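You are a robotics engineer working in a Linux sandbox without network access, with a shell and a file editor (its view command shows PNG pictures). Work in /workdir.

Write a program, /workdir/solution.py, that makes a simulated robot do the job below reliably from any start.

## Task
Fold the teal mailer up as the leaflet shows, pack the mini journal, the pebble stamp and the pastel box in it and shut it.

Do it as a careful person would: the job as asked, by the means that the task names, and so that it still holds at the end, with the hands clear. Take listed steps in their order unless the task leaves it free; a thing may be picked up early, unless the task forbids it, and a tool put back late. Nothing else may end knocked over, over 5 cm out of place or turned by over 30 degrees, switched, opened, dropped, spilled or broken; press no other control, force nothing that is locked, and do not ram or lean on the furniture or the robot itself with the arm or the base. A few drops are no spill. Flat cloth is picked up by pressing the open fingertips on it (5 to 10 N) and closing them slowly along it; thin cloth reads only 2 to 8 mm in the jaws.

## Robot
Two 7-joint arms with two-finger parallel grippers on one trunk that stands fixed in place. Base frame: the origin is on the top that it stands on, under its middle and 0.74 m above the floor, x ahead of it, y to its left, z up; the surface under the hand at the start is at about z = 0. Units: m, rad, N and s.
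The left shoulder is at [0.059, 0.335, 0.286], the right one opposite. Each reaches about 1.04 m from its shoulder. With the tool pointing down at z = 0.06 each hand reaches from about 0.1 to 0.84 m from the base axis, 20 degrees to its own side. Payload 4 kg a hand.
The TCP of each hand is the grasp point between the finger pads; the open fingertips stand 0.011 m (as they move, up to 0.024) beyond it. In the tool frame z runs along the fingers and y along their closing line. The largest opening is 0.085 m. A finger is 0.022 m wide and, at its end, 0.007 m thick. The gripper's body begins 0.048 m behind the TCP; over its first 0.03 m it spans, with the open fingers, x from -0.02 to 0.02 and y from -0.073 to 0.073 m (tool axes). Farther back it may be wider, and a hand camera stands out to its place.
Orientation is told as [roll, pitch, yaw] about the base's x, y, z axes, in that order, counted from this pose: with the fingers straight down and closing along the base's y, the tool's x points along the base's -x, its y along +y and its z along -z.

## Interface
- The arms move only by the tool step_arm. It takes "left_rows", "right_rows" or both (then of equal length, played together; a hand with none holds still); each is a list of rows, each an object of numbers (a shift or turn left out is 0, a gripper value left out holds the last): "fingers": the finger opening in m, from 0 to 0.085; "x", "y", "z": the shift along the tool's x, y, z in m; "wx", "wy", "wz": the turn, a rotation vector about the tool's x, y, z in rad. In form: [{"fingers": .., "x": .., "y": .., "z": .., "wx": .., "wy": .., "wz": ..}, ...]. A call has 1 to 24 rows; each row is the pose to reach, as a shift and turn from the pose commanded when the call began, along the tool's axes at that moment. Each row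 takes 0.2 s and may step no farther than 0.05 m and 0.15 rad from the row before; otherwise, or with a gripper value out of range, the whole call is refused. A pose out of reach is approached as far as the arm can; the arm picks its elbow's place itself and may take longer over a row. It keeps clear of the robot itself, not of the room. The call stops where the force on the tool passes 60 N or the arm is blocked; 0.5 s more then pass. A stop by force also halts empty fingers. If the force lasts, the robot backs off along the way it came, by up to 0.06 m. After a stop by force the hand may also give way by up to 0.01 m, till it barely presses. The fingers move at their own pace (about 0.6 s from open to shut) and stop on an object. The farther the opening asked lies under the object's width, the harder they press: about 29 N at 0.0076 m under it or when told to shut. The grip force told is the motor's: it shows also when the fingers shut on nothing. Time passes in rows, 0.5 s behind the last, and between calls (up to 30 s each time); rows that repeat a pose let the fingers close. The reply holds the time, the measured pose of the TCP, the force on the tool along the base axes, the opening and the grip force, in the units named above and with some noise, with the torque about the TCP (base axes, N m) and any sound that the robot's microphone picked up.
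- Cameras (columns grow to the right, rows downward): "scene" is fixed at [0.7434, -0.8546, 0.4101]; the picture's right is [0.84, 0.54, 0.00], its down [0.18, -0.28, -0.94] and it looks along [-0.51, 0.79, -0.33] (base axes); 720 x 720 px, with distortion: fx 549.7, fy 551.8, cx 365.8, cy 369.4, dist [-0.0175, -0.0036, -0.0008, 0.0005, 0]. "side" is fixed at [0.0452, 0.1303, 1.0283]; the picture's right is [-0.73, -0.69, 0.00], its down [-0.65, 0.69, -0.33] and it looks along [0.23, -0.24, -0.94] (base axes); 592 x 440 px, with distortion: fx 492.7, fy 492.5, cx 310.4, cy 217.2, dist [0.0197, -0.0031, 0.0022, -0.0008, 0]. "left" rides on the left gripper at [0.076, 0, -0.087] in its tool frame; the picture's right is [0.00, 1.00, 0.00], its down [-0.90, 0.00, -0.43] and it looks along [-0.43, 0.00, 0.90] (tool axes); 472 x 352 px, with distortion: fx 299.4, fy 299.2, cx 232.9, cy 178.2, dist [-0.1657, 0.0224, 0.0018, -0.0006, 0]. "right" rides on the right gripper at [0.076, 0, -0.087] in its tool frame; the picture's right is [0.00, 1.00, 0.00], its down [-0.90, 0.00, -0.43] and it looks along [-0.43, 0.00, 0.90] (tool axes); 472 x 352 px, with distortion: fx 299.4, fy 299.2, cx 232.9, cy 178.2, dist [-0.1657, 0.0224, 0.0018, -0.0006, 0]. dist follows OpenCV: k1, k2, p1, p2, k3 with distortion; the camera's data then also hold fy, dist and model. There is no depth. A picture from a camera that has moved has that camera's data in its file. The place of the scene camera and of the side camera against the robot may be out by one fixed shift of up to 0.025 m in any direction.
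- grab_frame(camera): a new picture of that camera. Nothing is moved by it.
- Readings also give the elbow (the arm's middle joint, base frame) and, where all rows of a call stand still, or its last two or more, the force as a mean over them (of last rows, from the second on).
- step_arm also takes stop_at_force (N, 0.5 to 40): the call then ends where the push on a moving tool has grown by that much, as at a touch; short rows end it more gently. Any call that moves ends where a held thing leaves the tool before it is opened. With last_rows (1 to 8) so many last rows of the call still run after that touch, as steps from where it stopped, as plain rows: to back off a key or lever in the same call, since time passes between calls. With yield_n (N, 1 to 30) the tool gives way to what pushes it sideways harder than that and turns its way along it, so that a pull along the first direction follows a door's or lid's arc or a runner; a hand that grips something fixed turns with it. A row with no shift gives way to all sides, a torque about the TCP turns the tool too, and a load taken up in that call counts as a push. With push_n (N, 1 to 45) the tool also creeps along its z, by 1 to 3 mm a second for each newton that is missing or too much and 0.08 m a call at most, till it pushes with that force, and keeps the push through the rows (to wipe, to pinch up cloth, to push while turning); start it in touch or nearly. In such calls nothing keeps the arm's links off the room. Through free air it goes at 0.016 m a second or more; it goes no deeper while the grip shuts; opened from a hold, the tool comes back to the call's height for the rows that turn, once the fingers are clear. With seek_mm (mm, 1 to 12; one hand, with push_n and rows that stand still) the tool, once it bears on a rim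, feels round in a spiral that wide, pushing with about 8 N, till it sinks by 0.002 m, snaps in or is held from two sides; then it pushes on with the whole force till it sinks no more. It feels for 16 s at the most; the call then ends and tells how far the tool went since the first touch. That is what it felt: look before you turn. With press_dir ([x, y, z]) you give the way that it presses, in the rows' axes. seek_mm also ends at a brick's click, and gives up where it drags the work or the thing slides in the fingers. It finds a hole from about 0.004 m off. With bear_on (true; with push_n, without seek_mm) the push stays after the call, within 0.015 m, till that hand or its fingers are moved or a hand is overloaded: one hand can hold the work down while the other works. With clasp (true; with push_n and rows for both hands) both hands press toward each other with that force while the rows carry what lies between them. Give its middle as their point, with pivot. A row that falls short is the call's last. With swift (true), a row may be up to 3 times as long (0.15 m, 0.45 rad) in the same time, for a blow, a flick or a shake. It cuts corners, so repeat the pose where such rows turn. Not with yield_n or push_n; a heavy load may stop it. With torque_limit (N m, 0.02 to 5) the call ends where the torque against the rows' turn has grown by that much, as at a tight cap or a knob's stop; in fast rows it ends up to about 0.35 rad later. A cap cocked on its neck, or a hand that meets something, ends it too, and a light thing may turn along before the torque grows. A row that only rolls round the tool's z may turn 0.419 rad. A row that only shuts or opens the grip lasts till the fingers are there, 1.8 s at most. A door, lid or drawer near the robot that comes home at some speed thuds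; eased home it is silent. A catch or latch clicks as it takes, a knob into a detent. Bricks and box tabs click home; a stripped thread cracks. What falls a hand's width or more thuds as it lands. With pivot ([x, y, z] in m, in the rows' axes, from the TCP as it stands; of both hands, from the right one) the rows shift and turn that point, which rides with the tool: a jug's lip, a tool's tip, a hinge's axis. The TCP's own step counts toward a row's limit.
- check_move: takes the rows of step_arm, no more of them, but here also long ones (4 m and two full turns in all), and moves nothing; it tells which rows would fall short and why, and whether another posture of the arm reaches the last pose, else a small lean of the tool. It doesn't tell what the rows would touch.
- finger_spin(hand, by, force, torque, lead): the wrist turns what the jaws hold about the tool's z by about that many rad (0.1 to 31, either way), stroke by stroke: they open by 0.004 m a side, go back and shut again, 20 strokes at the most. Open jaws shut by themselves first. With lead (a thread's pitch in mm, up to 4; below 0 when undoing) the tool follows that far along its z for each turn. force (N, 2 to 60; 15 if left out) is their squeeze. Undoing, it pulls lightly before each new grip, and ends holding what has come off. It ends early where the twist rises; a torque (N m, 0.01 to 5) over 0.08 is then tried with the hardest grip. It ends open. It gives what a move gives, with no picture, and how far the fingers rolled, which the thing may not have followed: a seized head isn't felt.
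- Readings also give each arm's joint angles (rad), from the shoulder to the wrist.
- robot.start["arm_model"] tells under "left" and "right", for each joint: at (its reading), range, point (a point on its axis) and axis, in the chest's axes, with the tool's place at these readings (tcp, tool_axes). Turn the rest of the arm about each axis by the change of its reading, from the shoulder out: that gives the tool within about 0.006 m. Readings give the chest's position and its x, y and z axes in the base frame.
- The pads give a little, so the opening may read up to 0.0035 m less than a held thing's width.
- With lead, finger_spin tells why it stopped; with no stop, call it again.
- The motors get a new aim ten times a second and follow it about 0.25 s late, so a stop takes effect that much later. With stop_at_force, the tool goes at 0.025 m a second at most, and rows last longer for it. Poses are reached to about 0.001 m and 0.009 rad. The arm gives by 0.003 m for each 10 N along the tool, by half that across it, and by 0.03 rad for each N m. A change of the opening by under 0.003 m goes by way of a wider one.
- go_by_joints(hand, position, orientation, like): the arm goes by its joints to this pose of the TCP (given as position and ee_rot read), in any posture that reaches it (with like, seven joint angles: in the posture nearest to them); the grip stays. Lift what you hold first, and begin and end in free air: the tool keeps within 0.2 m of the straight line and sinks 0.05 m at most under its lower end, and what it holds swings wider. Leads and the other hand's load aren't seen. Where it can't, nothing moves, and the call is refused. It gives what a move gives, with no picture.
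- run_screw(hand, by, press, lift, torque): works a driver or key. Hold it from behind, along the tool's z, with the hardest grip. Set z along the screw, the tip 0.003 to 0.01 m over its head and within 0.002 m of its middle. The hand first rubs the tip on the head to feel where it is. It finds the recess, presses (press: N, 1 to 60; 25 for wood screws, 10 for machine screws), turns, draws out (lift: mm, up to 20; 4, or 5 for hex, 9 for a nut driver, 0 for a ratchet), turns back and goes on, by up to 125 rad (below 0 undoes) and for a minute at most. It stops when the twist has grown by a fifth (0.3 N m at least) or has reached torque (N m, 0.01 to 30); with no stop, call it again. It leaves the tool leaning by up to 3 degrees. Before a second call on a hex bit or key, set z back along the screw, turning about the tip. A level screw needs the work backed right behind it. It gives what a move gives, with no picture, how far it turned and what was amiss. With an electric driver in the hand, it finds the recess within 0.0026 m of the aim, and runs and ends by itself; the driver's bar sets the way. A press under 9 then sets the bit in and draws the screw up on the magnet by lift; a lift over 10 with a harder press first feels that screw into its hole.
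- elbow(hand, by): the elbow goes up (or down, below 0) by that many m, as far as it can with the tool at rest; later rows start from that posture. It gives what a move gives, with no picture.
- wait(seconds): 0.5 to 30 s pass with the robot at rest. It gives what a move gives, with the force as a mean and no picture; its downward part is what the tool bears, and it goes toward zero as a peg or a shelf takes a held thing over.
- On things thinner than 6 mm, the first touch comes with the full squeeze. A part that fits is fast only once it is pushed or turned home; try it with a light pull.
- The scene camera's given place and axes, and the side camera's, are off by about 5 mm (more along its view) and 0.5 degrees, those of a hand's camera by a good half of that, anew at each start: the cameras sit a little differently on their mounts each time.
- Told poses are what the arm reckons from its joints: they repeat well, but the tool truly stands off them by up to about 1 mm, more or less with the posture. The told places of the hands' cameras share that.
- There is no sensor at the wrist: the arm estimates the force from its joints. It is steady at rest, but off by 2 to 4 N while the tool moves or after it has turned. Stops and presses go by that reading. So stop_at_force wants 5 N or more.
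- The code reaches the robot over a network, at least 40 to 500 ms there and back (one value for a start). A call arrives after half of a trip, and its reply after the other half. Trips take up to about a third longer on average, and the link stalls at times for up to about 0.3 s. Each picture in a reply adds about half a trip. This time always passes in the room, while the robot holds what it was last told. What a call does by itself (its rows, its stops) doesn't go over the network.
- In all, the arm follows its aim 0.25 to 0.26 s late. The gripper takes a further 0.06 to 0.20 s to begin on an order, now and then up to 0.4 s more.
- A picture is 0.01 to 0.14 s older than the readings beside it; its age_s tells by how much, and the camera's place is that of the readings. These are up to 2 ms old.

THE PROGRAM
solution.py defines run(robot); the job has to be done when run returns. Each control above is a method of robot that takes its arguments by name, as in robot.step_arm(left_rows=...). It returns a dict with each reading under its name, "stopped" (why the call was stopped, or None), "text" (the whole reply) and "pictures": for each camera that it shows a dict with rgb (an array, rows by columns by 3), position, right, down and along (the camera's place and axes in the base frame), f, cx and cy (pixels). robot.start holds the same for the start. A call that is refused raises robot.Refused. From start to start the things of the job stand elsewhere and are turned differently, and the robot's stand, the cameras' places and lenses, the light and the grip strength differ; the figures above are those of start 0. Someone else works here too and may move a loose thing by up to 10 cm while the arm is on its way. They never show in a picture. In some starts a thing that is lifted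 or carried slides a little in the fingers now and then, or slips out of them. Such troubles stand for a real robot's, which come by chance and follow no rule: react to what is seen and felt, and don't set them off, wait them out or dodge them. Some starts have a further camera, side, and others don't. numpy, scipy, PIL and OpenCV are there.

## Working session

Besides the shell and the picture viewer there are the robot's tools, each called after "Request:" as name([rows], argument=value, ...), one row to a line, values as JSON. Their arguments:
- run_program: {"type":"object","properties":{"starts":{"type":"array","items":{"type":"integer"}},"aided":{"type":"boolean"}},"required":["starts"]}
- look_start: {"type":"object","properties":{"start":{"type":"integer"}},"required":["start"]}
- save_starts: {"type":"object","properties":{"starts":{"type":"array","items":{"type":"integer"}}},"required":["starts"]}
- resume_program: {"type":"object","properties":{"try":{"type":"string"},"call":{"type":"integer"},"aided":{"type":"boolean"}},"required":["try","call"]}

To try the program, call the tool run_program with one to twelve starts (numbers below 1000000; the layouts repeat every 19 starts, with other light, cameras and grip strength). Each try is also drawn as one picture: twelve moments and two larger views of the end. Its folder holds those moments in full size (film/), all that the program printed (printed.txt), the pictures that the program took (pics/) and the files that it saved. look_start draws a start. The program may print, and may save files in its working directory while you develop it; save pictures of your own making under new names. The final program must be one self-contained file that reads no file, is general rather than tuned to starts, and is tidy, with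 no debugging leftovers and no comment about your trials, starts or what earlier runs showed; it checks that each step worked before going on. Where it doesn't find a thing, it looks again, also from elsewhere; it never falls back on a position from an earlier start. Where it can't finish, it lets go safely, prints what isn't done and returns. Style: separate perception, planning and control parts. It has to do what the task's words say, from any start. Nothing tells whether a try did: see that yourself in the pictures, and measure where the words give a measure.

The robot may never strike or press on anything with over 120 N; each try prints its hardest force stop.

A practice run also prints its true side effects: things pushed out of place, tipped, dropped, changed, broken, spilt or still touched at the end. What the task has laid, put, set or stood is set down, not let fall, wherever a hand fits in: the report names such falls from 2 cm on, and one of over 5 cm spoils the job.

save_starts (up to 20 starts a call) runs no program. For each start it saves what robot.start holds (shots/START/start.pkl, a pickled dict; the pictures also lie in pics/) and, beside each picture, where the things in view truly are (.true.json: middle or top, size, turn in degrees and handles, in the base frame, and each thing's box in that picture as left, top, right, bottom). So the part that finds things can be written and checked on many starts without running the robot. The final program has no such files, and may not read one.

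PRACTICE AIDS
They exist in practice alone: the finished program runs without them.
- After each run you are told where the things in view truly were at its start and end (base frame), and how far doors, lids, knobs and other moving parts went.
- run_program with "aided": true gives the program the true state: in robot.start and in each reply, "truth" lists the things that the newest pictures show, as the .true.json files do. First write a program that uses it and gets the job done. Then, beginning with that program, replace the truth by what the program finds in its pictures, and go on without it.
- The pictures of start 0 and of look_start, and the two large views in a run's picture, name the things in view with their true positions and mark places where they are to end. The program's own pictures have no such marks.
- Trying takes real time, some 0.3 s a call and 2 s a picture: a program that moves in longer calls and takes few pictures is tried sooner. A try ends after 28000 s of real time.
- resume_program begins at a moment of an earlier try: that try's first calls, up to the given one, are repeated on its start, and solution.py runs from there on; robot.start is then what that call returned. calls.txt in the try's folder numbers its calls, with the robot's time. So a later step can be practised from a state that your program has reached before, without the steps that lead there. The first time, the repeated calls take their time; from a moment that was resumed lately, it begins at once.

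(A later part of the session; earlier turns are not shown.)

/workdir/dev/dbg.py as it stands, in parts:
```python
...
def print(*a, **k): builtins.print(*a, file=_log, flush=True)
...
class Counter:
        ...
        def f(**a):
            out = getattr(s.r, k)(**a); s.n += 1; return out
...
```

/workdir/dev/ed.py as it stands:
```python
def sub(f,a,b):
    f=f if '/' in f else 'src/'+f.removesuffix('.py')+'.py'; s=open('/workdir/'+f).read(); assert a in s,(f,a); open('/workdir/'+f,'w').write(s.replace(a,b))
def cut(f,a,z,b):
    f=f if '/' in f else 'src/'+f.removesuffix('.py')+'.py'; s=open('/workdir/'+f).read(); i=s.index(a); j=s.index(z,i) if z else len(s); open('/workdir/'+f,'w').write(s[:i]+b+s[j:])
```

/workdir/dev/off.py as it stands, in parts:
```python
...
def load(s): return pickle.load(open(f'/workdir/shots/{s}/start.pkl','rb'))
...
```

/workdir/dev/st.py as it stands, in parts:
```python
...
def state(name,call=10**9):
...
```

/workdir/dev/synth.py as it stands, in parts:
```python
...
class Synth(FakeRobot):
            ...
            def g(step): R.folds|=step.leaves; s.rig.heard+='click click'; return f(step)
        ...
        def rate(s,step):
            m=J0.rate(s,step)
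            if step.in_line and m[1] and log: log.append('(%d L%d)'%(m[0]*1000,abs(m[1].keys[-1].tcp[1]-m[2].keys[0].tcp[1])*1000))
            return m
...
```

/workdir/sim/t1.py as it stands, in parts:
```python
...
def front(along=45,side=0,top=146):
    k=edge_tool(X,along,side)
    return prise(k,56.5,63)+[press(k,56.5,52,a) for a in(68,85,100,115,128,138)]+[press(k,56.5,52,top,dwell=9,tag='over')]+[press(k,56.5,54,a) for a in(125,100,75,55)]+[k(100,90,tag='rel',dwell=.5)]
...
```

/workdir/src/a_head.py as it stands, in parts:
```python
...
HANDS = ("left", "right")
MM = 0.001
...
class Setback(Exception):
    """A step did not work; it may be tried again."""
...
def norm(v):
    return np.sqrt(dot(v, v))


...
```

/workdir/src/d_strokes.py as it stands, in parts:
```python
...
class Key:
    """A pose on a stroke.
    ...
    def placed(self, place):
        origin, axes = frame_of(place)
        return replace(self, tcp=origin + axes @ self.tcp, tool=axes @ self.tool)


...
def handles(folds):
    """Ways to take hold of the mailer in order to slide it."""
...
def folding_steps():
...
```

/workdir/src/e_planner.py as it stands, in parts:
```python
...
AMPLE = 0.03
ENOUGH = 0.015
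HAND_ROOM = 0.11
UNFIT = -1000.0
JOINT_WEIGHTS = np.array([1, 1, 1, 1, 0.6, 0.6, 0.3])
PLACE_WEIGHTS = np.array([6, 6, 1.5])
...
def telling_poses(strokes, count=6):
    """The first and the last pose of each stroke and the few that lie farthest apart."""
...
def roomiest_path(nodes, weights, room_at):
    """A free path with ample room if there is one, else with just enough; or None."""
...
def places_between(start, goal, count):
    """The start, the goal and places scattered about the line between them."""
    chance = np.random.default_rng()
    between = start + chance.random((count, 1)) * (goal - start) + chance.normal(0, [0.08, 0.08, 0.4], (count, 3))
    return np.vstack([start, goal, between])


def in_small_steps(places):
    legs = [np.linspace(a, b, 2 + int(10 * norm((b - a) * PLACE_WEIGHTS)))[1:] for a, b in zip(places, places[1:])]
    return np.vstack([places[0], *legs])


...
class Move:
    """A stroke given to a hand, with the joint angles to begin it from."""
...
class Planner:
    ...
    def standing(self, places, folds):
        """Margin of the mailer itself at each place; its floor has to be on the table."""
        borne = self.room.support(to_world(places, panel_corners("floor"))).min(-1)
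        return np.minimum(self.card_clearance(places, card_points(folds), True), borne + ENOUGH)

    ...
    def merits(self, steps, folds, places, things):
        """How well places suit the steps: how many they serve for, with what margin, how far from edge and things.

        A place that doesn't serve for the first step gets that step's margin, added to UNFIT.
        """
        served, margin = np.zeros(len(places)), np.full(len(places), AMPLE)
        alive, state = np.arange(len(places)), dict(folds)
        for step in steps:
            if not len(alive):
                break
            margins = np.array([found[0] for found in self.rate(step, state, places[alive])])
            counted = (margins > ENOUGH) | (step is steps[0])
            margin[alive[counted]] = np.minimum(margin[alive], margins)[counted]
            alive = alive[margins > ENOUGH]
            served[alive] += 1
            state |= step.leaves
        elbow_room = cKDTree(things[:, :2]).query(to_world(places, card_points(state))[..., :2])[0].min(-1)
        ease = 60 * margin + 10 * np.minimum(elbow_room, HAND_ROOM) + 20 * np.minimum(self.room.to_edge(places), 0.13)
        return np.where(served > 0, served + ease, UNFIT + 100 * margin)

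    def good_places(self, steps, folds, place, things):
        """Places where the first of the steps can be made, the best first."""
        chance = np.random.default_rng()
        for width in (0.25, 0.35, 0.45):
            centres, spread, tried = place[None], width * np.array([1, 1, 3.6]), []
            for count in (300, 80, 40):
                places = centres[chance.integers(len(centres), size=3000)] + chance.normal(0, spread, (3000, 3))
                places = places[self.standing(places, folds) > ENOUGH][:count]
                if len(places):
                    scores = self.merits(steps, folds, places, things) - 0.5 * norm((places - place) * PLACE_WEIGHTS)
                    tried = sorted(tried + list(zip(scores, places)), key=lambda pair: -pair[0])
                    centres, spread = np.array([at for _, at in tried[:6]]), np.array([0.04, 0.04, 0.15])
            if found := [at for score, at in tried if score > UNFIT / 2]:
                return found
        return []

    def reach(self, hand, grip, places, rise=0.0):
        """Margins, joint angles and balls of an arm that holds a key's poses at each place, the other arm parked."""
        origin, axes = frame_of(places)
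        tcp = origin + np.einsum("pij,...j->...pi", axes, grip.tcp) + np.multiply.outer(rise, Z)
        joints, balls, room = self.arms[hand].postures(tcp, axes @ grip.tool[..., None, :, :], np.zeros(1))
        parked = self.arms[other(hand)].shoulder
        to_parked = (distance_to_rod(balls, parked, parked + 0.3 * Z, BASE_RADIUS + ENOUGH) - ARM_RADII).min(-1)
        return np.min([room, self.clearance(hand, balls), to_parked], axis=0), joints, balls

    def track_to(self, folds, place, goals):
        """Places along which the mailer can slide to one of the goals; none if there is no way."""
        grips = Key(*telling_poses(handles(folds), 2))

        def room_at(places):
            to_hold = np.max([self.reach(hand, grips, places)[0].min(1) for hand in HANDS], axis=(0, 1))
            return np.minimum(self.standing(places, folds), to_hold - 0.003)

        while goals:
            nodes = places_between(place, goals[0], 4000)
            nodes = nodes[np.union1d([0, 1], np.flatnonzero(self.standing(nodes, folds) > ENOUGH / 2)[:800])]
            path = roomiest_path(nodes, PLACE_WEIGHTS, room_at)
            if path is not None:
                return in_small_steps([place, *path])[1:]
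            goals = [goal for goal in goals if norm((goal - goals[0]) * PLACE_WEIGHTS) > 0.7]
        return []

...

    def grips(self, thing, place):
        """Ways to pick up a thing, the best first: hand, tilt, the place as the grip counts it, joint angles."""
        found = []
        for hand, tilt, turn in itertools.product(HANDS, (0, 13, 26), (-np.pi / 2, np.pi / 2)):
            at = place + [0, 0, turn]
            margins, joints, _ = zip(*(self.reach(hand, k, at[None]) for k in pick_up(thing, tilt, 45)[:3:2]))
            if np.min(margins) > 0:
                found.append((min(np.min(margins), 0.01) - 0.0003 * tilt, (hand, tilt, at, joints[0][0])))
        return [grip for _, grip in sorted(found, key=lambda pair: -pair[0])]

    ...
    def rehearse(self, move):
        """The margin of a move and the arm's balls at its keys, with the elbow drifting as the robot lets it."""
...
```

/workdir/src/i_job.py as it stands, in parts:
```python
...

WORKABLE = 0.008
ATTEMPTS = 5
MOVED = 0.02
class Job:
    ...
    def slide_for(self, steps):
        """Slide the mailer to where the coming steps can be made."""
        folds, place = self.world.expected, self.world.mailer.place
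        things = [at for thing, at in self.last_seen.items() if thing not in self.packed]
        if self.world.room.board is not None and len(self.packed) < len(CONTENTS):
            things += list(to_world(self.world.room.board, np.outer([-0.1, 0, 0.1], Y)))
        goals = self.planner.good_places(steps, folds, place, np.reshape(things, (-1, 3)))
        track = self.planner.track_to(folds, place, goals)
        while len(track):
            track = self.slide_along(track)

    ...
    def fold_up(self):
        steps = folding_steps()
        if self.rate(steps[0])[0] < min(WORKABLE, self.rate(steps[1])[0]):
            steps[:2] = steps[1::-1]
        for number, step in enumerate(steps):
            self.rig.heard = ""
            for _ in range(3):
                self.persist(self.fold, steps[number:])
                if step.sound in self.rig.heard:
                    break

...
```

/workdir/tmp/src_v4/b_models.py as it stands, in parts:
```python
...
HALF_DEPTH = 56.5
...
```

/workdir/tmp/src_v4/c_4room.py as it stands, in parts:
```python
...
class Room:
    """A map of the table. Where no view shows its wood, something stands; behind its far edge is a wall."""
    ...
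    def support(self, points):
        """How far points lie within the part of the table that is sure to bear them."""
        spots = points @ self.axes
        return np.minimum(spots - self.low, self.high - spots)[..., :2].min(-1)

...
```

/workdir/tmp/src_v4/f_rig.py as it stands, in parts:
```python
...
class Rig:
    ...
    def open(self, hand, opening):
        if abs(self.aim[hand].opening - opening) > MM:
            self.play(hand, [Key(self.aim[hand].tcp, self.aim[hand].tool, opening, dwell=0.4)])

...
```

View /workdir/tmp/a.png

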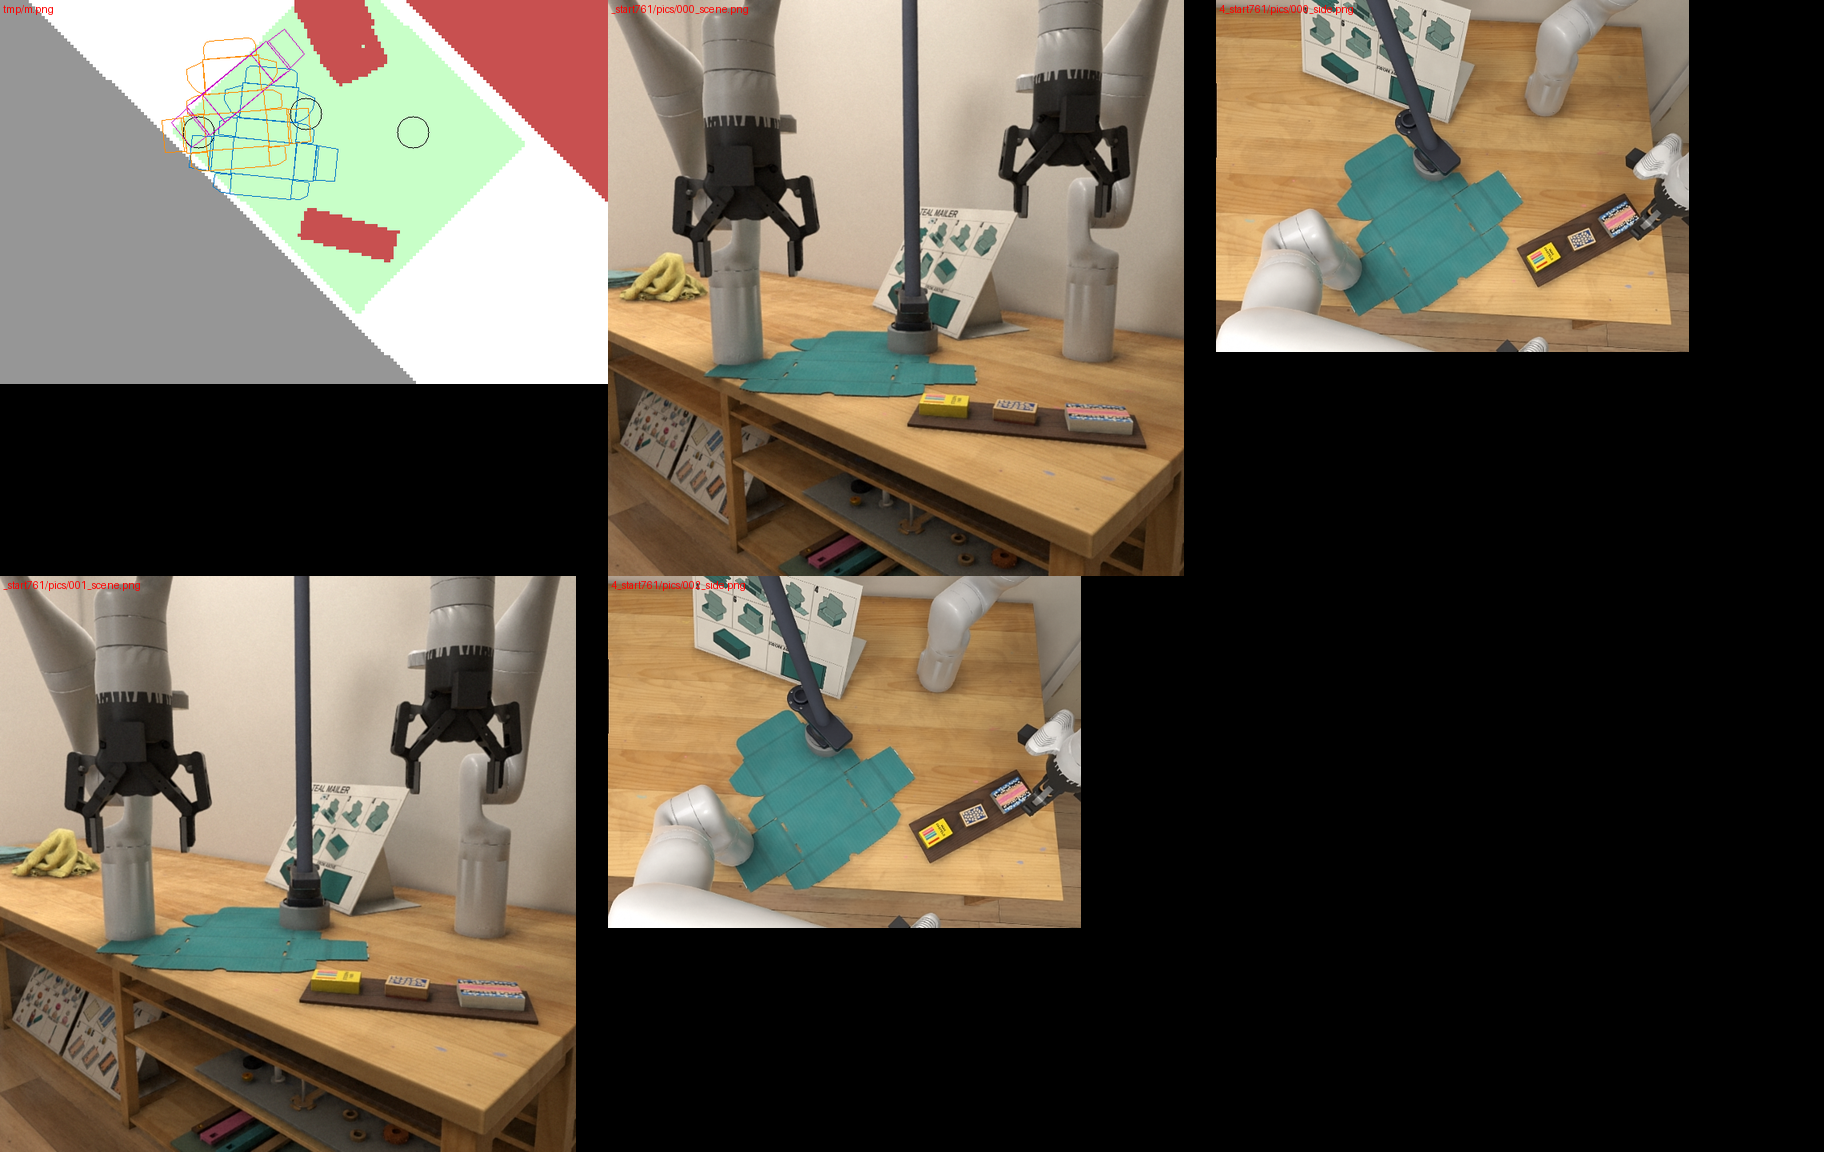

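```bash
cd /workdir && cat dev/synth.py; export OMP_NUM_THREADS=1 OPENBLAS_NUM_THREADS=1; cat > tmp/v.py <<'E'
exec(open('/workdir/dev/st.py').read())
P,r=state('034_start761',115); steps=folding_steps(); folds={}; ch=np.random.default_rng(0)
allp=ch.uniform([-.4,-.45,-np.pi],[.65,.7,np.pi],(30000,3))
for s in steps[:14]:
    pl=allp[P.standing(allp,folds)>ENOUGH]; pl=pl[pl[:,1]<.1][:1500]
    m=np.concatenate([[f[0] for f in P.rate(s,folds,p)] for p in np.array_split(pl,6)]); ok=pl[m>.008]; front=ok[ok[:,0]>.06]
    print(s.name,len(pl),len(ok),(m>.015).sum(),'front',len(front),*[(np.append(p[:2]*100,np.degrees(p[2]))).round().astype(int) for p in front[:7]])
    folds|=s.leaves
E
time python3 tmp/v.py
```

```text
"""whole job with a kinematic robot and drawn pictures"""
exec(open('/workdir/dev/off.py').read())
import os; QUICK=os.environ.get('QUICK'); FIND=find_thing
ROOMS=pickle.load(open('/workdir/dev/rooms.pkl','rb')); RAYS={}
class Synth(FakeRobot):
    def __init__(s,n,side=True,push=None):
        FakeRobot.__init__(s,n); r=s.room=ROOMS[n]; s.place=r['place'].copy(); s.folds={}; s.things={t:[r['things'][t.name].copy(),.006] for t in CONTENTS}
        if push is not None: s.place+=push
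        s.cams=s.start['pictures']; s.held={}; s.sliding=False; s.watch=Synth.see; s.worst={}; s.tag=''
        if not side: del s.cams['side']
        o,R=frame_of(r['leaf']); f=R[:,1]*np.sign(R[:,1]@r['ax'][:,0]); s.leaf=cKDTree([o+a*R[:,0]+(y0+(-.055-y0)*t)*f+.265*t*Z for a in np.linspace(-.21,.21,30) for t in np.linspace(0,1,25) for y0 in(.096,-.096)])
        s.end=max((to_world(r['board'],BOARD.corners())@r['ax'])[:,1])+.1
    def see(s,kind):
        B={h:s.arms[h].balls(s.q[h]) for h in HANDS}; o,R=frame_of(s.room['leaf'])
        def note(k,v):
            if v<s.worst.get(k,(9,))[0]: s.worst[k]=(v,'%s/%s/%.0f'%(s.tag,kind,s.t))
        note('arms',gap_between_arms(B['left'][None],B['right'][None])[0,0])
        for h in HANDS:
            b=B[h]; note('leaf',(s.leaf.query(b)[0]-ARM_RADII).min())
            note('wall',(b@s.room['ax'][:,0]-s.room['front']+.8-ARM_RADII).min()); note('stand',min((distance_to_rod(b,*r)-ARM_RADII).min() for r in STAND))
            if kind=='swing': note('card',(cKDTree(to_world(s.place,card_points(s.folds))).query(b)[0]-ARM_RADII).min())
            p,T=s.cmd[h]; hp=np.array([*(p+.02*T[:,2])[:2],np.arctan2(T[1,1],T[0,1])]); z=(p+.02*T[:,2])[2]
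            def rel(pl): return (pl-hp)@frame_of(hp)[1]
            def absol(r): return hp+frame_of(hp)[1]@r
            if h in s.held:
                t,r,dz=s.held[h]
                if t=='box':
                    if s.g[h]>.004: del s.held[h]
                    else: s.place=absol(r); s.carry_along()
                elif s.g[h]>t.width*MM:
                    del s.held[h]; q=Mailer(s.place,{}).relative(s.things[t][0]); s.things[t][1]=.003
                    s.things[t].append(q); s.carry_along()
                else: s.things[t]=[absol(r),z+dz]
            elif s.sliding and s.g[h]<.001 and z<.04: s.held[h]=('box',rel(s.place),0)
            else:
                for t,x in s.things.items():
                    if norm(x[0][:2]-hp[:2])<.008 and z<.025 and t.width-16<s.g[h]/MM<t.width: s.held[h]=(t,rel(x[0]),x[1]-z)
    def carry_along(s):
        for x in s.things.values():
            if len(x)>2: x[0]=s.place+frame_of(s.place)[1]@x[2]
    def reply(s,*a):
        r=FakeRobot.reply(s,*a); r['left_force']=r['right_force']=[0,0,0]
        for h,(t,_,_) in s.held.items(): r[h+'_gripper_width']=.003 if t=='box' else t.width*MM
        return r
    def grab_frame(s,camera):
        p=dict(s.cams[camera]); H,W=p['rgb'].shape[:2]; s.t+=.3
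        if camera in HANDS:
            tcp,T=s.cmd[camera]; c,n=polar(1,25.5); p.update(position=tcp+T@HAND_CAMERA,right=T[:,1],down=T@[-c,0,-n],along=T@[-n,0,c])
        v=View.__new__(View); v.position=np.array(p['position']); v.axes=np.array([p[k] for k in('right','down','along')]); v.mount=np.zeros(6); v.focal=np.array([p['f'],p['fy']]); v.centre=np.array([p['cx'],p['cy']]); v.distortion=np.array(p['dist'],float)
        k=(camera,p['f'])
        if k not in RAYS: g=np.dstack(np.meshgrid(np.arange(.5,W,2),np.arange(.5,H,2))); u=cv2.undistortPoints(((g-v.centre)/v.focal).reshape(-1,1,2),np.eye(3),v.distortion)[:,0]; RAYS[k]=np.c_[u,np.ones(len(u))].reshape(H//2,W//2,3)
        ax=s.room['ax']; d=RAYS[k]@v.axes@ax; q=v.position@ax+d*(v.position[2]/np.maximum(-d[...,2:],.02)); im=np.empty(q.shape,np.uint8); im[:]=(180,150,125)
        im[(q[...,0]<s.room['front'])&(q[...,1]<s.end)]=PINE; im[(q[...,0]<s.room['front']-.8)|(d[...,2]>-.1)]=(205,195,182); im=cv2.resize(im,(W,H))
        def poly(P,col):
            P=np.vstack([np.linspace(a,b,8)[:-1] for a,b in zip(P,np.roll(P,-1,0))])
            if (v.in_camera(P)[:,2]>.01).all(): cv2.fillPoly(im,[np.int32(v.project(P)*16)],[int(x) for x in col],cv2.LINE_8,4)
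        o,R=frame_of(s.room['leaf']); f=R[:,1]*np.sign(R[:,1]@ax[:,0]); poly(np.array([o+a*.21*R[:,0]+y*f+z*Z for a,y,z in((1,.095,0),(-1,.095,0),(-1,-.06,.265),(1,-.06,.265))]),(225,220,210))
        poly(to_world(s.room['board'],BOARD.corners())+.006*Z,WALNUT)
        for name,(A,sh) in panel_frames(s.folds).items():
            P=to_world(s.place,panel_corners(name)@A.T+sh); nn=frame_of(s.place)[1]@A[:,2]; poly(P+.0015*nn*np.sign(nn@(v.position-P[0])),(65,145,145))
        for t,x in s.things.items():
            for a,b,w,l,col in((0,0,t.width,t.length,t.colour),*t.patches): poly(to_world(x[0],Thing('',w,l,0,0).corners()+np.array([a,b,t.height])*MM)+x[1]*Z,col)
        p['rgb']=cv2.GaussianBlur(im,(0,0),.7); return {'pictures':{camera:p},'stopped':None,'text':''}
def trial(n,side=True,push=None):
    R=Synth(n,side,push); t=time.time(); log=[]; global Job,print; J0=Job
    class J(J0):
        def __init__(s,r):
            J0.__init__(s,r); R.job=s; f=s.eyes.shows_fold
            def g(step): R.folds|=step.leaves; s.rig.heard+='click click'; return f(step)
            s.eyes.shows_fold=g
            if QUICK:
                def refit(*a): s.world.mailer=Mailer(R.place.copy(),{c:R.folds.get(c,0) for c in CREASES},0); return True
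                sv=s.eyes.survey; fn='/workdir/tmp/room%d.pkl'%n
                def survey():
                    if not os.path.exists(fn): sv(); pickle.dump((s.world.room.__dict__,R.q),open(fn,'wb'))
                    d,R.q=pickle.load(open(fn,'rb')); room=Room.__new__(Room); room.__dict__=d; s.world.room=s.planner.room=room; refit()
                    R.cmd={h:R.arms[h].forward(R.q[h])[:2] for h in HANDS}; s.rig.note(R.reply()); [s.rig.take_aim_from_reading(h) for h in HANDS]
                    s.eyes.refit=refit; s.eyes.slip_in_hand=lambda *a:0; s.eyes.look=lambda *a:[]; globals()['TELLING_AREA']=-1; globals()['find_thing']=lambda t,*a:R.things[t][0].copy()
                s.eyes.survey=survey; globals()['find_thing']=FIND
        def fold(s,steps):
            R.tag=steps[0].name
            if not log: log.append('survey %.0fs %s'%(R.t,perr(s.world.mailer.place,R.place)))
            J0.fold(s,steps); log.append('.')
        def stroke(s,steps):
            J0.stroke(s,steps)
            for t,x in R.things.items():
                if steps[0].name=='push the %s aside'%t.name: x[2][1]=np.sign(x[2][1])*(76-t.width/2)*MM; R.carry_along()
        def rate(s,step):
            m=J0.rate(s,step)
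            if step.in_line and m[1] and log: log.append('(%d L%d)'%(m[0]*1000,abs(m[1].keys[-1].tcp[1]-m[2].keys[0].tcp[1])*1000))
            return m
        def pack(s,*a): R.tag='pack'; J0.pack(s,*a); log.append('P')
        def slide_for(s,*a):
            p=R.place.copy(); R.sliding=True
            try: J0.slide_for(s,*a)
            finally: R.sliding=False; log.append('[%.2f %d]'%(norm((R.place-p)[:2]),np.degrees(wrap(R.place[2]-p[2]))))
    Job=J; import builtins; print=lambda *a:log.append('<%s>'%' '.join(map(str,a)))
    try: run(R)
    finally: Job=J0; print=builtins.print; print(n,''.join(log),'sim %.0fs cpu %.0fs'%(R.t,time.time()-t),{k:(round(v*1000),g) for k,(v,g) in R.worst.items() if v<.005},flush=True)
    return R
if __name__=='__main__':
    cv2.setNumThreads(1)
    for n in map(int,sys.argv[1:]): trial(n%19,n<19)
prise the front wall 622 259 162 front 164 [ 9 -4 77] [  9 -13  42] [15 -9 64] [  9 -23 -22] [ 12 -25 -41] [   7   -7 -100] [ 11 -23 114]
prise the tuck flap 302 185 161 front 120 [19  0 45] [17 -2 38] [   7   -7 -100] [ 17 -10   3] [ 11 -23 114] [ 9 -3 21] [19 -1 29]
raise the back wall 258 10 5 front 4 [ 12 -22 146] [  9 -20 164] [ 12 -20 150] [  7 -22 164]
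crease the back wall 20 8 6 front 8 [22 -9 37] [  19   -8 -173] [  19  -13 -142] [  15  -13 -129] [ 19   0 168] [  21   -6 -159] [  18   -9 -120]
crease the front wall 57 34 29 front 33 [  19  -10 -131] [17  4 15] [  24   -7 -131] [ 16 -13 -79] [19 -8  7] [  19   -8 -173] [  24   -6 -116]
fold the right front ear 123 16 11 front 11 [  19  -10 -131] [  24   -7 -131] [  6 -18 -62] [  12    9 -151] [ 16 -13 -79] [ 11 -19 -76] [  24   -6 -116]
fold the right back ear 140 14 5 front 7 [  19  -10 -131] [  24   -7 -131] [  6 -18 -62] [  24   -6 -116] [  18   -9 -120] [  21   -4 -152] [  24   -6 -121]
fold the left front ear 142 22 15 front 17 [ 15 -15  62] [17  5 21] [ 17 -13  38] [19  2 23] [19  5 22] [ 15 -12  76] [  9 -13  85]
fold the left back ear 173 19 14 front 13 [18 -9 87] [ 15 -15  62] [ 15 -12  76] [  9 -13  85] [ 11 -14  80] [21 -6 70] [ 18 -13  65]
square the back wall 182 165 154 front 139 [  15    4 -165] [ 20  -4 -16] [  22   -4 -141] [ 13 -16 -63] [  20   -2 -166] [  19  -10 -131] [ 16 -17 -60]
prise the left inner wall 167 62 47 front 52 [15 10 29] [ 14 -15 168] [18 -9 87] [ 19   9 167] [ 22  -6 178] [ 16 -13 -79] [ 20  -5 179]
raise the left outer wall 135 83 57 front 75 [  20   -2 -166] [  19   -7 -151] [  20   -6 -152] [15 10 29] [ 14 -15 168] [18 -9 87] [  19   -9 -161]
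iron the left wall top 157 94 75 front 86 [  22   -4 -141] [  20   -6 -152] [15 10 29] [ 14 -15 168] [18 -9 87] [ 20 -12 167] [ 19   9 167]
roll the left inner wall 163 57 49 front 56 [  22   -4 -141] [18 -9 87] [ 20 -12 167] [ 16 -13 -79] [ 20 -10 132] [19 -7 88] [ 16  -7 140]
real	1m2.592s
user	0m48.882s
sys	0m13.652s
```

```bash
cd /workdir && cat tmp/f3.py; for d in runs/0[23]*; do n=${d##*start}; if [ $((n%19)) = 1 ]; then echo $d; grep -E "SLID|Stopped|folded, packed|^## " $d/log.txt | cut -c1-50 | head -22 | tr '\n' ';'; echo; fi; done; export OMP_NUM_THREADS=1 OPENBLAS_NUM_THREADS=1; QUICK=1 timeout 500 python3 tmp/f3.py 1 3 2>&1 | cut -c1-400
```

```text
__name__='x'
exec(open('/workdir/dev/synth.py').read()); cv2.setNumThreads(1)
n=int(sys.argv[1]); L=[]
S=Job.slide_for
def sf(s,steps):
    p=s.world.mailer.place.copy(); t=time.time(); S(s,steps); L.append((s.world.mailer.place.copy(),dict(s.world.expected))); sys.stdout.write('%s %s -> %s %.0fs\n'%(steps[0].name,p,s.world.mailer.place,time.time()-t))
Job.slide_for=sf
for i in range(int(sys.argv[2])): trial(n)
runs/022_start58
## prise the front wall  call 44 t168 real 330;## prise the tuck flap  call 68 t227 real 453;## raise the back wall  call 88 t251 real 516;   SLIDE from [ 0.143 -0.132 -0.11 ];   SLID to [ 0.018 -0.125  0.249] t275;## crease the back wall  call 128 t322 real 683;   SLIDE from [ 0.018 -0.126  0.258];   SLID to [ 0.018 -0.126  0.258] t322;## crease the back wall  call 145 t350 real 741;## crease the front wall  call 149 t350 real 749;   SLIDE from [ 0.034 -0.126  0.405];   SLID to [ 0.116 -0.116  0.743] t367;## fold the right front ear  call 190 t418 real 89;   SLIDE from [ 0.118 -0.111  0.701];   SLID to [ 0.118 -0.111  0.701] t418;## fold the right front ear  call 190 t418 real 95;   SLIDE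 from [ 0.118 -0.111  0.701];   SLID to [ 0.257  0.24  -0.32 ] t476;## fold the right back ear  call 230 t512 real 114;## fold the left front ear  call 249 t538 real 119;   SLIDE from [ 0.258  0.242 -0.324];   SLID to [ 0.239 -0.073  0.818] t566;
runs/033_start533
## prise the front wall  call 88 t275 real 514;## prise the tuck flap  call 116 t341 real 637;## raise the back wall  call 137 t369 real 699;   SLIDE from [ 0.143 -0.133 -0.108];   SLID to [-0.024 -0.248  0.769] t420;## crease the back wall  call 182 t468 real 928;## crease the back wall  call 206 t515 real 1013;   SLIDE from [-0.012 -0.244  0.631];   SLID to [-0.012 -0.244  0.631] t552;## crease the front wall  call 256 t620 real 1183;   SLIDE from [-0.022 -0.247  0.422];   SLID to [-0.022 -0.247  0.422] t620;## crease the front wall  call 256 t620 real 1235;   SLIDE from [-0.022 -0.247  0.422];   SLID to [-0.022 -0.247  0.422] t620;## crease the front wall  call 256 t620 real 1276;   SLIDE from [-0.022 -0.247  0.422];   SLID to [-0.065 -0.249  0.814] t688;## fold the right front ear  call 305 t756 real 14;   SLIDE from [-0.065 -0.249  0.809];   SLID to [ 0.027 -0.18   0.176] t819;## fold the right front ear  call 328 t823 real 15;
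runs/034_start761
## prise the front wall  call 87 t257 real 632;## prise the tuck flap  call 115 t331 real 806;   SLIDE from [ 0.137 -0.13  -0.092];   SLID to [ 0.051 -0.216  0.081] t369;## raise the back wall  call 160 t428 real 1066;   SLIDE from [ 0.053 -0.216  0.077];## raise the back wall  call 176 t466 real 1173;   SLIDE from [ 0.057 -0.216  0.266];   SLID to [ 0.024 -0.222  0.266] t499;   SLIDE from [ 0.024 -0.222  0.266];   SLID to [-0.075 -0.204  0.736] t571;## crease the back wall  call 256 t641 real 1594;## crease the front wall  call 295 t732 real 1782;## crease the front wall  call 321 t791 real 1912;## fold the right front ear  call 376 t909 real 21;   SLIDE from [-0.079 -0.211  0.691];   SLID to [-0.079 -0.211  0.691] t909;   SLIDE from [-0.079 -0.211  0.691];## fold the right front ear  call 414 t1011 real 2;   SLIDE from [-0.092 -0.16   1.23 ];## fold the right front ear  call 414 t1011 real 2;   SLIDE from [-0.092 -0.16   1.23 ];
raise the back wall [ 0.145 -0.13  -0.114] -> [ 0.035 -0.217 -6.004] 3s
raise the back wall [ 0.035 -0.217 -6.004] -> [ 0.039 -0.119 -6.031] 3s
crease the back wall [ 0.039 -0.119 -6.031] -> [ 0.219 -0.094 -5.634] 6s
fold the right front ear [ 0.219 -0.094 -5.634] -> [ 0.253  0.252 -6.545] 7s
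fold the left front ear [ 0.253  0.252 -6.545] -> [ 0.238 -0.056 -5.7  ] 4s
roll the right inner wall [ 0.238 -0.056 -5.7  ] -> [ 0.193  0.137 -6.889] 7s
fold the left lid wing [ 0.193  0.137 -6.889] -> [ 0.22  -0.058 -5.646] 5s
1 survey 0s [0. 0. 0.](24 L31).(10 L4).[0.14 22][0.10 -1].[0.18 22]..[0.35 -52]..[0.31 48]..........[0.20 -68]...[0.20 71]..PPP.<The mailer is folded, packed and shut.> sim 1440s cpu 55s {}
raise the back wall [ 0.145 -0.13  -0.114] -> [ 0.06  -0.088 -5.763] 3s
crease the back wall [ 0.06  -0.088 -5.763] -> [ 0.224 -0.097 -5.609] 5s
fold the right front ear [ 0.224 -0.097 -5.609] -> [ 0.224 -0.097 -5.609] 45s
fold the right front ear [ 0.224 -0.097 -5.609] -> [ 0.241  0.244 -6.648] 7s
fold the left front ear [ 0.241  0.244 -6.648] -> [ 0.241 -0.074 -5.777] 4s
roll the right inner wall [ 0.241 -0.074 -5.777] -> [ 0.179  0.15  -7.061] 6s
fold the left lid wing [ 0.179  0.15  -7.061] -> [ 0.231 -0.07  -5.669] 6s
1 survey 0s [0. 0. 0.](24 L31).(10 L4).[0.09 36].[0.16 8]..[0.00 0][0.34 -59]..[0.32 49]..........[0.23 -73]...[0.23 79]..PPP.<The mailer is folded, packed and shut.> sim 1348s cpu 95s {}
raise the back wall [ 0.145 -0.13  -0.114] -> [ 0.039 -0.2   -6.05 ] 3s
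crease the front wall [ 0.039 -0.2   -6.05 ] -> [ 0.173 -0.137 -0.142] 6s
fold the right front ear [ 0.173 -0.137 -0.142] -> [ 0.251  0.264 -0.337] 12s
fold the left front ear [ 0.251  0.264 -0.337] -> [ 0.207 -0.079  0.893] 9s
prise the right inner wall [ 0.207 -0.079  0.893] -> [ 0.171 -0.042  6.016] 7s
fold the right lid wing [ 0.171 -0.042  6.016] -> [0.16  0.103 5.417] 5s
fold the left lid wing [0.16  0.103 5.417] -> [ 0.205 -0.088  6.918] 6s
1 survey 0s [0. 0. 0.](24 L31).(10 L4).[0.13 19]..[0.15 -21].[0.41 -11]..[0.35 70].......[0.05 -66].....[0.15 -34].[0.20 85]..PPP.<The mailer is folded, packed and shut.> sim 1494s cpu 70s {}
```

```bash
cd /workdir && cp -r src tmp/src_v5 && cat > tmp/e.py <<'E'
exec(open('/workdir/dev/ed.py').read())
sub('e_planner','ENOUGH = 0.015\n','ENOUGH = 0.015\nWORKABLE = 0.008\n')
sub('i_job','WORKABLE = 0.008\n','')
sub('e_planner','''        A place that doesn't serve for the first step gets that step's margin, added to UNFIT.
''','''        A place that doesn't serve for the first step gets that step's margin, added to UNFIT.
        Places behind the robot's feet lose merit, since raised walls would shut the mailer in there.
''')
sub('e_planner','''        return np.where(served > 0, served + ease, UNFIT + 100 * margin)
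''','''        return np.where(margin > WORKABLE, served + ease, UNFIT + 100 * margin) + 50 * np.minimum(places[:, 0] - 0.06, 0)
''')
cut('e_planner','    def good_places(','    def reach(','''    def good_places(self, steps, folds, place, things, width):
        """Places round a place where the first of the steps can be made, the best first."""
        chance = np.random.default_rng()
        centres, spread, tried = place[None], width * np.array([1, 1, 3.6]), []
        for count in (300, 80, 40):
            places = centres[chance.integers(len(centres), size=3000)] + chance.normal(0, spread, (3000, 3))
            places = places[self.standing(places, folds) > ENOUGH][:count]
            if len(places):
                scores = self.merits(steps, folds, places, things) - 0.5 * norm((places - place) * PLACE_WEIGHTS)
                tried = sorted(tried + list(zip(scores, places)), key=lambda pair: -pair[0])
                centres, spread = np.array([at for _, at in tried[:6]]), np.array([0.04, 0.04, 0.15])
        return [at for score, at in tried if score > UNFIT / 2]

''')
cut('e_planner','    def track_to(','    def grips(','''    def track_to(self, folds, place, goal):
        """Places along which a hand can slide the mailer to a goal; none if there is no way."""
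        grips = Key(*telling_poses(handles(folds), 2))

        def room_at(places):
            to_hold = np.max([self.reach(hand, grips, places)[0].min(1) for hand in HANDS], axis=(0, 1))
            return np.minimum(self.standing(places, folds), to_hold - 0.003)

        nodes = places_between(place, goal, 4000)
        nodes = nodes[np.union1d([0, 1], np.flatnonzero(self.standing(nodes, folds) > ENOUGH / 2)[:800])]
        path = roomiest_path(nodes, PLACE_WEIGHTS, room_at)
        return [] if path is None else in_small_steps([place, *path])[1:]

    def track_for(self, steps, folds, place, things):
        """The track to the best place for the steps that the mailer can be slid to; none if there is no such place."""
        for width in (0.25, 0.35, 0.45):
            goals = self.good_places(steps, folds, place, things, width)
            while goals:
                workable = self.rate(steps[0], folds, goals[0][None], exact=True)[0][0] > WORKABLE
                if workable and len(track := self.track_to(folds, place, goals[0])):
                    return track
                goals = [goal for goal in goals if norm((goal - goals[0]) * PLACE_WEIGHTS) > (0.7 if workable else 0.2)]
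        return []

    def slide(self, folds, places):
        """The move that takes hold of the mailer to slide it farthest along the places, how far, and its balls."""
        ways = []
        for keys, hand in itertools.product(handles(folds), HANDS):
            margins, joints, _ = zip(*(self.reach(hand, k, places) for k in keys))
            at_ends, jumps = np.min(margins, axis=0), np.abs(np.diff(joints[-1], axis=0)).max(1) > 2.0
            margin = np.minimum(np.minimum.accumulate(margins[-1] - np.r_[0, jumps]), np.minimum(at_ends, at_ends[0]))
            for least in (0.005, -0.003):
                last = max(np.flatnonzero(margin > least), default=0)
                ease = min(margin[last], AMPLE) - 0.1 * keys[0].tool[2, 2]
                ways.append((least, last, ease, Move(hand, keys, joints[0][0])))
        for least, last, _, move in sorted(ways, key=lambda way: way[:3], reverse=True):
            margin, balls = self.rehearse(replace(move, keys=[move.keys[-1].placed(at) for at in places[:last + 1]]))
            if last and margin > least - 0.005:
                return move, last, balls
        raise Setback("no hand can slide the mailer")

''')
sub('i_job','''        goals = self.planner.good_places(steps, folds, place, np.reshape(things, (-1, 3)))
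        track = self.planner.track_to(folds, place, goals)
''','''        track = self.planner.track_for(steps, folds, place, np.reshape(things, (-1, 3)))
''')
s=open('/workdir/dev/synth.py').read()
s=s.replace("room=Room.__new__(Room); room.__dict__=d;","room=Room.__new__(Room); room.__dict__=real_room(n) or d;")
s=s.replace("def trial(","""def real_room(n):
    f=[f for f in sorted(glob.glob('/workdir/tmp/fullroom_0[3-9]*.pkl')) if int(f.split('start')[1][:-4])%19==n]
    return os.environ.get('REAL') and f and pickle.load(open(np.random.choice(f),'rb'))
def trial(""")
s=s.replace("if s.g[h]>.004: del s.held[h]","if s.g[h]>.004: del s.held[h]; s.place=s.place+np.random.normal(0,[.002,.002,.012])")
open('/workdir/dev/synth.py','w').write(s)
E
python3 tmp/e.py; cat dev/ed.py; cat > tmp/v.py <<'E'
exec(open('/workdir/dev/st.py').read())
for d in sorted(glob.glob('/workdir/runs/03[34]_*')): n=d.split('/')[-1]; state(n); print(int(n.split('start')[1])%19,end=' ')
E
export OMP_NUM_THREADS=1 OPENBLAS_NUM_THREADS=1; time python3 tmp/v.py
```

```text
def sub(f,a,b):
    f=f if '/' in f else 'src/'+f.removesuffix('.py')+'.py'; s=open('/workdir/'+f).read(); assert a in s,(f,a); open('/workdir/'+f,'w').write(s.replace(a,b))
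def cut(f,a,z,b):
    f=f if '/' in f else 'src/'+f.removesuffix('.py')+'.py'; s=open('/workdir/'+f).read(); i=s.index(a); j=s.index(z,i) if z else len(s); open('/workdir/'+f,'w').write(s[:i]+b+s[j:])
1 2 3 4 6 7 9 10 12 13 16 18 1 3 7 9 13 16 12 6 0 5 8 11 
real	4m51.916s
user	4m47.021s
sys	0m3.235s
```

```bash
cd /workdir && export OMP_NUM_THREADS=1 OPENBLAS_NUM_THREADS=1 QUICK=1 REAL=1; (timeout 570 python3 tmp/f3.py 1 3 > tmp/o1 2>&1 &) ; timeout 570 python3 tmp/f3.py 1 3 > tmp/o2 2>&1; cat tmp/o1 tmp/o2 | grep -vE "^(roll|prise the (left|right)|fold the (left|right) lid)" | cut -c1-400
```

```text
raise the back wall [ 0.145 -0.13  -0.114] -> [ 0.095 -0.212 -0.18 ] 6s
crease the back wall [ 0.095 -0.212 -0.18 ] -> [ 0.095 -0.212 -0.18 ] 27s
crease the back wall [ 0.095 -0.212 -0.18 ] -> [ 0.095 -0.212 -0.18 ] 55s
crease the back wall [ 0.095 -0.212 -0.18 ] -> [ 0.095 -0.212 -0.18 ] 50s
crease the back wall [ 0.095 -0.212 -0.18 ] -> [ 0.095 -0.212 -0.18 ] 61s
crease the back wall [ 0.095 -0.212 -0.18 ] -> [ 0.095 -0.212 -0.18 ] 51s
crease the back wall [ 0.095 -0.212 -0.18 ] -> [ 0.057 -0.216  0.035] 10s
crease the front wall [ 0.057 -0.216  0.035] -> [ 0.17  -0.121 -0.203] 7s
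fold the right front ear [ 0.17  -0.121 -0.203] -> [ 0.266  0.281 -0.494] 23s
fold the left front ear [ 0.266  0.281 -0.494] -> [ 0.216 -0.074  0.907] 11s
shut the lid [ 0.192 -0.112  1.42 ] -> [ 0.209 -0.084  1.498] 3s
1 survey 0s [0. 0. 0.](24 L31).(10 L4).[0.10 -3].[0.00 0][0.00 0][0.00 0]<Attempt 1 failed: no room to crease the back wall>[0.00 0][0.00 0][0.04 12].[0.15 -13].[0.41 -16]..[0.36 80].......[0.04 -57].....[0.00 87]...PPP[0.03 4].<The mailer is folded, packed and shut.> sim 1421s cpu 346s {}
raise the back wall [ 0.145 -0.13  -0.114] -> [ 0.083 -0.208 -0.026] 5s
crease the back wall [ 0.083 -0.208 -0.026] -> [ 0.083 -0.208 -0.026] 38s
crease the back wall [ 0.083 -0.208 -0.026] -> [ 0.22  -0.098 -5.634] 8s
fold the right front ear [ 0.22  -0.098 -5.634] -> [ 0.22  -0.098 -5.634] 117s
fold the right front ear [ 0.22  -0.098 -5.634] -> [ 0.24   0.239 -6.627] 6s
fold the left front ear [ 0.24   0.239 -6.627] -> [ 0.25  -0.062 -5.561] 5s
square the front wall [ 0.25  -0.062 -5.561] -> [ 0.178 -0.112 -4.853] 3s
shut the lid [ 0.178 -0.112 -4.853] -> [ 0.196 -0.087 -4.749] 3s
1 survey 0s [0. 0. 0.](24 L31).(10 L4).[0.10 5].[0.00 0][0.18 38]..[0.00 0][0.34 -56]..[0.30 61]...........[0.09 40]....PPP[0.03 5].<The mailer is folded, packed and shut.> sim 1353s cpu 207s {}
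raise the back wall [ 0.145 -0.13  -0.114] -> [ 0.189  0.359 -1.3  ] 19s
fold the right front ear [ 0.189  0.359 -1.3  ] -> [ 0.287  0.353 -0.684] 10s
fold the left front ear [ 0.287  0.353 -0.684] -> [ 0.237 -0.082  0.835] 10s
1 survey 0s [0. 0. 0.](24 L31).(10 L4).[0.49 -67]...[0.10 35]..[0.44 86].......[0.05 -58].....[0.19 -34].[0.19 81]..PPP.<The mailer is folded, packed and shut.> sim 1423s cpu 82s {}
raise the back wall [ 0.145 -0.13  -0.114] -> [ 0.092 -0.213 -0.096] 6s
crease the back wall [ 0.092 -0.213 -0.096] -> [ 0.092 -0.213 -0.096] 44s
crease the back wall [ 0.092 -0.213 -0.096] -> [ 0.092 -0.213 -0.096] 50s
crease the back wall [ 0.092 -0.213 -0.096] -> [ 0.092 -0.213 -0.096] 42s
crease the back wall [ 0.092 -0.213 -0.096] -> [ 0.092 -0.213 -0.096] 36s
crease the back wall [ 0.092 -0.213 -0.096] -> [ 0.092 -0.213 -0.096] 45s
crease the back wall [ 0.092 -0.213 -0.096] -> [ 0.092 -0.213 -0.096] 29s
crease the back wall [ 0.092 -0.213 -0.096] -> [ 0.092 -0.213 -0.096] 21s
crease the back wall [ 0.092 -0.213 -0.096] -> [-0.08  -0.19   0.772] 21s
1 survey 0s [0. 0. 0.](24 L31).(10 L4).[0.10 1].[0.00 0][0.00 0][0.00 0]<Attempt 1 failed: no room to crease the back wall>[0.00 0][0.00 0][0.00 0]<Attempt 2 failed: no room to crease the back wall>[0.00 0][0.17 49]..[0.04 28]<Attempt 1 failed: no hand can slide the mailer>[0.00 0]<Attempt 2 failed: no hand can slide the mailer>[0.00 0]<Attempt 3 failed: no hand can slide the mailer>[0.00 0]<Attem
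```

```bash
cd /workdir && cat > tmp/e.py <<'E'
exec(open('/workdir/dev/ed.py').read())
sub('e_planner','''            alive = alive[margins > ENOUGH]
            served[alive] += 1
''','''            credit = np.where(margins > ENOUGH, 1, np.interp(margins, (-AMPLE, ENOUGH), (0, 0.6)))
            served[alive] += credit * (2 if number < 3 else 1)
            alive = alive[margins > ENOUGH]
''')
sub('e_planner','''        for step in steps:
            if not len(alive):''','''        for number, step in enumerate(steps):
            if not len(alive):''')
sub('e_planner','(step is steps[0])','(number == 0)')
cut('e_planner','    def good_places(','    def reach(','''    def good_places(self, steps, folds, place, things):
        """Places where the first of the steps can be made, the best first."""
        chance = np.random.default_rng()
        centres, tried = place[None], []
        for count, width in ((700, 0.35), (140, 0.04), (50, 0.03), (30, 0.015)):
            places = chance.normal(chance.choice(centres, 40 * count), width * np.array([1, 1, 3.6]))
            places = places[self.room.support(places * [1, 1, 0]) > HALF_DEPTH * MM][:12 * count]
            places = places[self.standing(places, folds) > ENOUGH][:count]
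            if len(places):
                scores = self.merits(steps, folds, places, things) - 0.5 * norm((places - place) * PLACE_WEIGHTS)
                tried = sorted(tried + list(zip(scores, places)), key=lambda pair: -pair[0])
                centres = np.array([at for _, at in tried[:5 + count // 80]])
        return [at for score, at in tried if score > UNFIT / 2]

''')
sub('e_planner','''        for width in (0.25, 0.35, 0.45):
            goals = self.good_places(steps, folds, place, things, width)
            while goals:
                workable = self.rate(steps[0], folds, goals[0][None], exact=True)[0][0] > WORKABLE
                if workable and len(track := self.track_to(folds, place, goals[0])):
                    return track
                goals = [goal for goal in goals if norm((goal - goals[0]) * PLACE_WEIGHTS) > (0.7 if workable else 0.2)]
''','''        goals = self.good_places(steps, folds, place, things)
        while goals:
            workable = self.rate(steps[0], folds, goals[0][None], exact=True)[0][0] > WORKABLE
            if workable and len(track := self.track_to(folds, place, goals[0])):
                return track
            goals = [goal for goal in goals if norm((goal - goals[0]) * PLACE_WEIGHTS) > (0.7 if workable else 0.2)]
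''')
E
python3 tmp/e.py; export OMP_NUM_THREADS=1 OPENBLAS_NUM_THREADS=1 QUICK=1 REAL=1; (timeout 570 python3 -u tmp/f3.py 1 4 > tmp/o1 2>&1 &) ; timeout 570 python3 -u tmp/f3.py 1 4 > tmp/o2 2>&1; cat tmp/o1 tmp/o2 | grep -vE "^(roll|prise the (left|right)|fold the (left|right) lid|fold the left|squa|shut)" | cut -c1-300
```

```text
raise the back wall [ 0.145 -0.13  -0.114] -> [ 0.053 -0.101 -5.935] 7s
crease the back wall [ 0.053 -0.101 -5.935] -> [ 0.053 -0.101 -5.935] 34s
crease the back wall [ 0.053 -0.101 -5.935] -> [ 0.22  -0.09  -5.677] 16s
fold the right front ear [ 0.22  -0.09  -5.677] -> [ 0.241  0.249 -6.612] 7s
1 survey 0s [0. 0. 0.](24 L31).(10 L4).[0.10 26].[0.00 0][0.17 14]..[0.34 -53]..[0.32 60]...........[0.08 36]....PPP[0.02 9].<The mailer is folded, packed and shut.> sim 1383s cpu 102s {}
raise the back wall [ 0.145 -0.13  -0.114] -> [ 0.279  0.348 -1.127] 17s
1 survey 0s [0. 0. 0.](24 L31).(10 L4).[0.50 -58].....[0.41 111].......[0.07 -62].....[0.07 95]...PPP[0.02 4].<The mailer is folded, packed and shut.> sim 1312s cpu 105s {}
raise the back wall [ 0.145 -0.13  -0.114] -> [ 0.262  0.357 -1.23 ] 18s
fold the right front ear [ 0.262  0.357 -1.23 ] -> [ 0.277  0.342 -0.379] 6s
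1 survey 0s [0. 0. 0.](24 L31).(10 L4).[0.50 -63]...[0.02 48]..[0.41 61]............[0.08 41]...PPP[0.02 4].<The mailer is folded, packed and shut.> sim 1289s cpu 70s {}
raise the back wall [ 0.145 -0.13  -0.114] -> [ 0.244  0.375 -1.243] 14s
fold the right front ear [ 0.244  0.375 -1.243] -> [ 0.252  0.273 -0.339] 5s
1 survey 0s [0. 0. 0.](24 L31).(10 L4).[0.51 -64]...[0.10 51]..[0.35 57]............[0.07 42]...PPP[0.02 7].<The mailer is folded, packed and shut.> sim 1323s cpu 51s {'stand': (5, 'pack/row/1217')}
raise the back wall [ 0.145 -0.13  -0.114] -> [ 0.268  0.356 -1.215] 16s
fold the right front ear [ 0.268  0.356 -1.215] -> [ 0.274  0.324 -0.363] 4s
1 survey 0s [0. 0. 0.](24 L31).(10 L4).[0.50 -63]...[0.03 48]..[0.40 64].......[0.22 -82]......[0.19 77]..PPP.<The mailer is folded, packed and shut.> sim 1386s cpu 70s {}
raise the back wall [ 0.145 -0.13  -0.114] -> [ 0.283  0.348 -1.125] 17s
1 survey 0s [0. 0. 0.](24 L31).(10 L4).[0.50 -57].....[0.43 101]............[0.06 42]...PPP[0.02 8].<The mailer is folded, packed and shut.> sim 1301s cpu 62s {}
raise the back wall [ 0.145 -0.13  -0.114] -> [ 0.276  0.338 -1.099] 22s
fold the right front ear [ 0.276  0.338 -1.099] -> [ 0.28   0.34  -0.408] 5s
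pack the pastel box [ 0.198 -0.069  8.845] -> [ 0.187 -0.109  8.705] 4s
1 survey 0s [0. 0. 0.](24 L31).(10 L4).[0.49 -56]...[0.00 39]..[0.43 66].......[0.01 -169]......[0.03 -86]..P[0.04 -8]PP.<The mailer is folded, packed and shut.> sim 1399s cpu 101s {}
```

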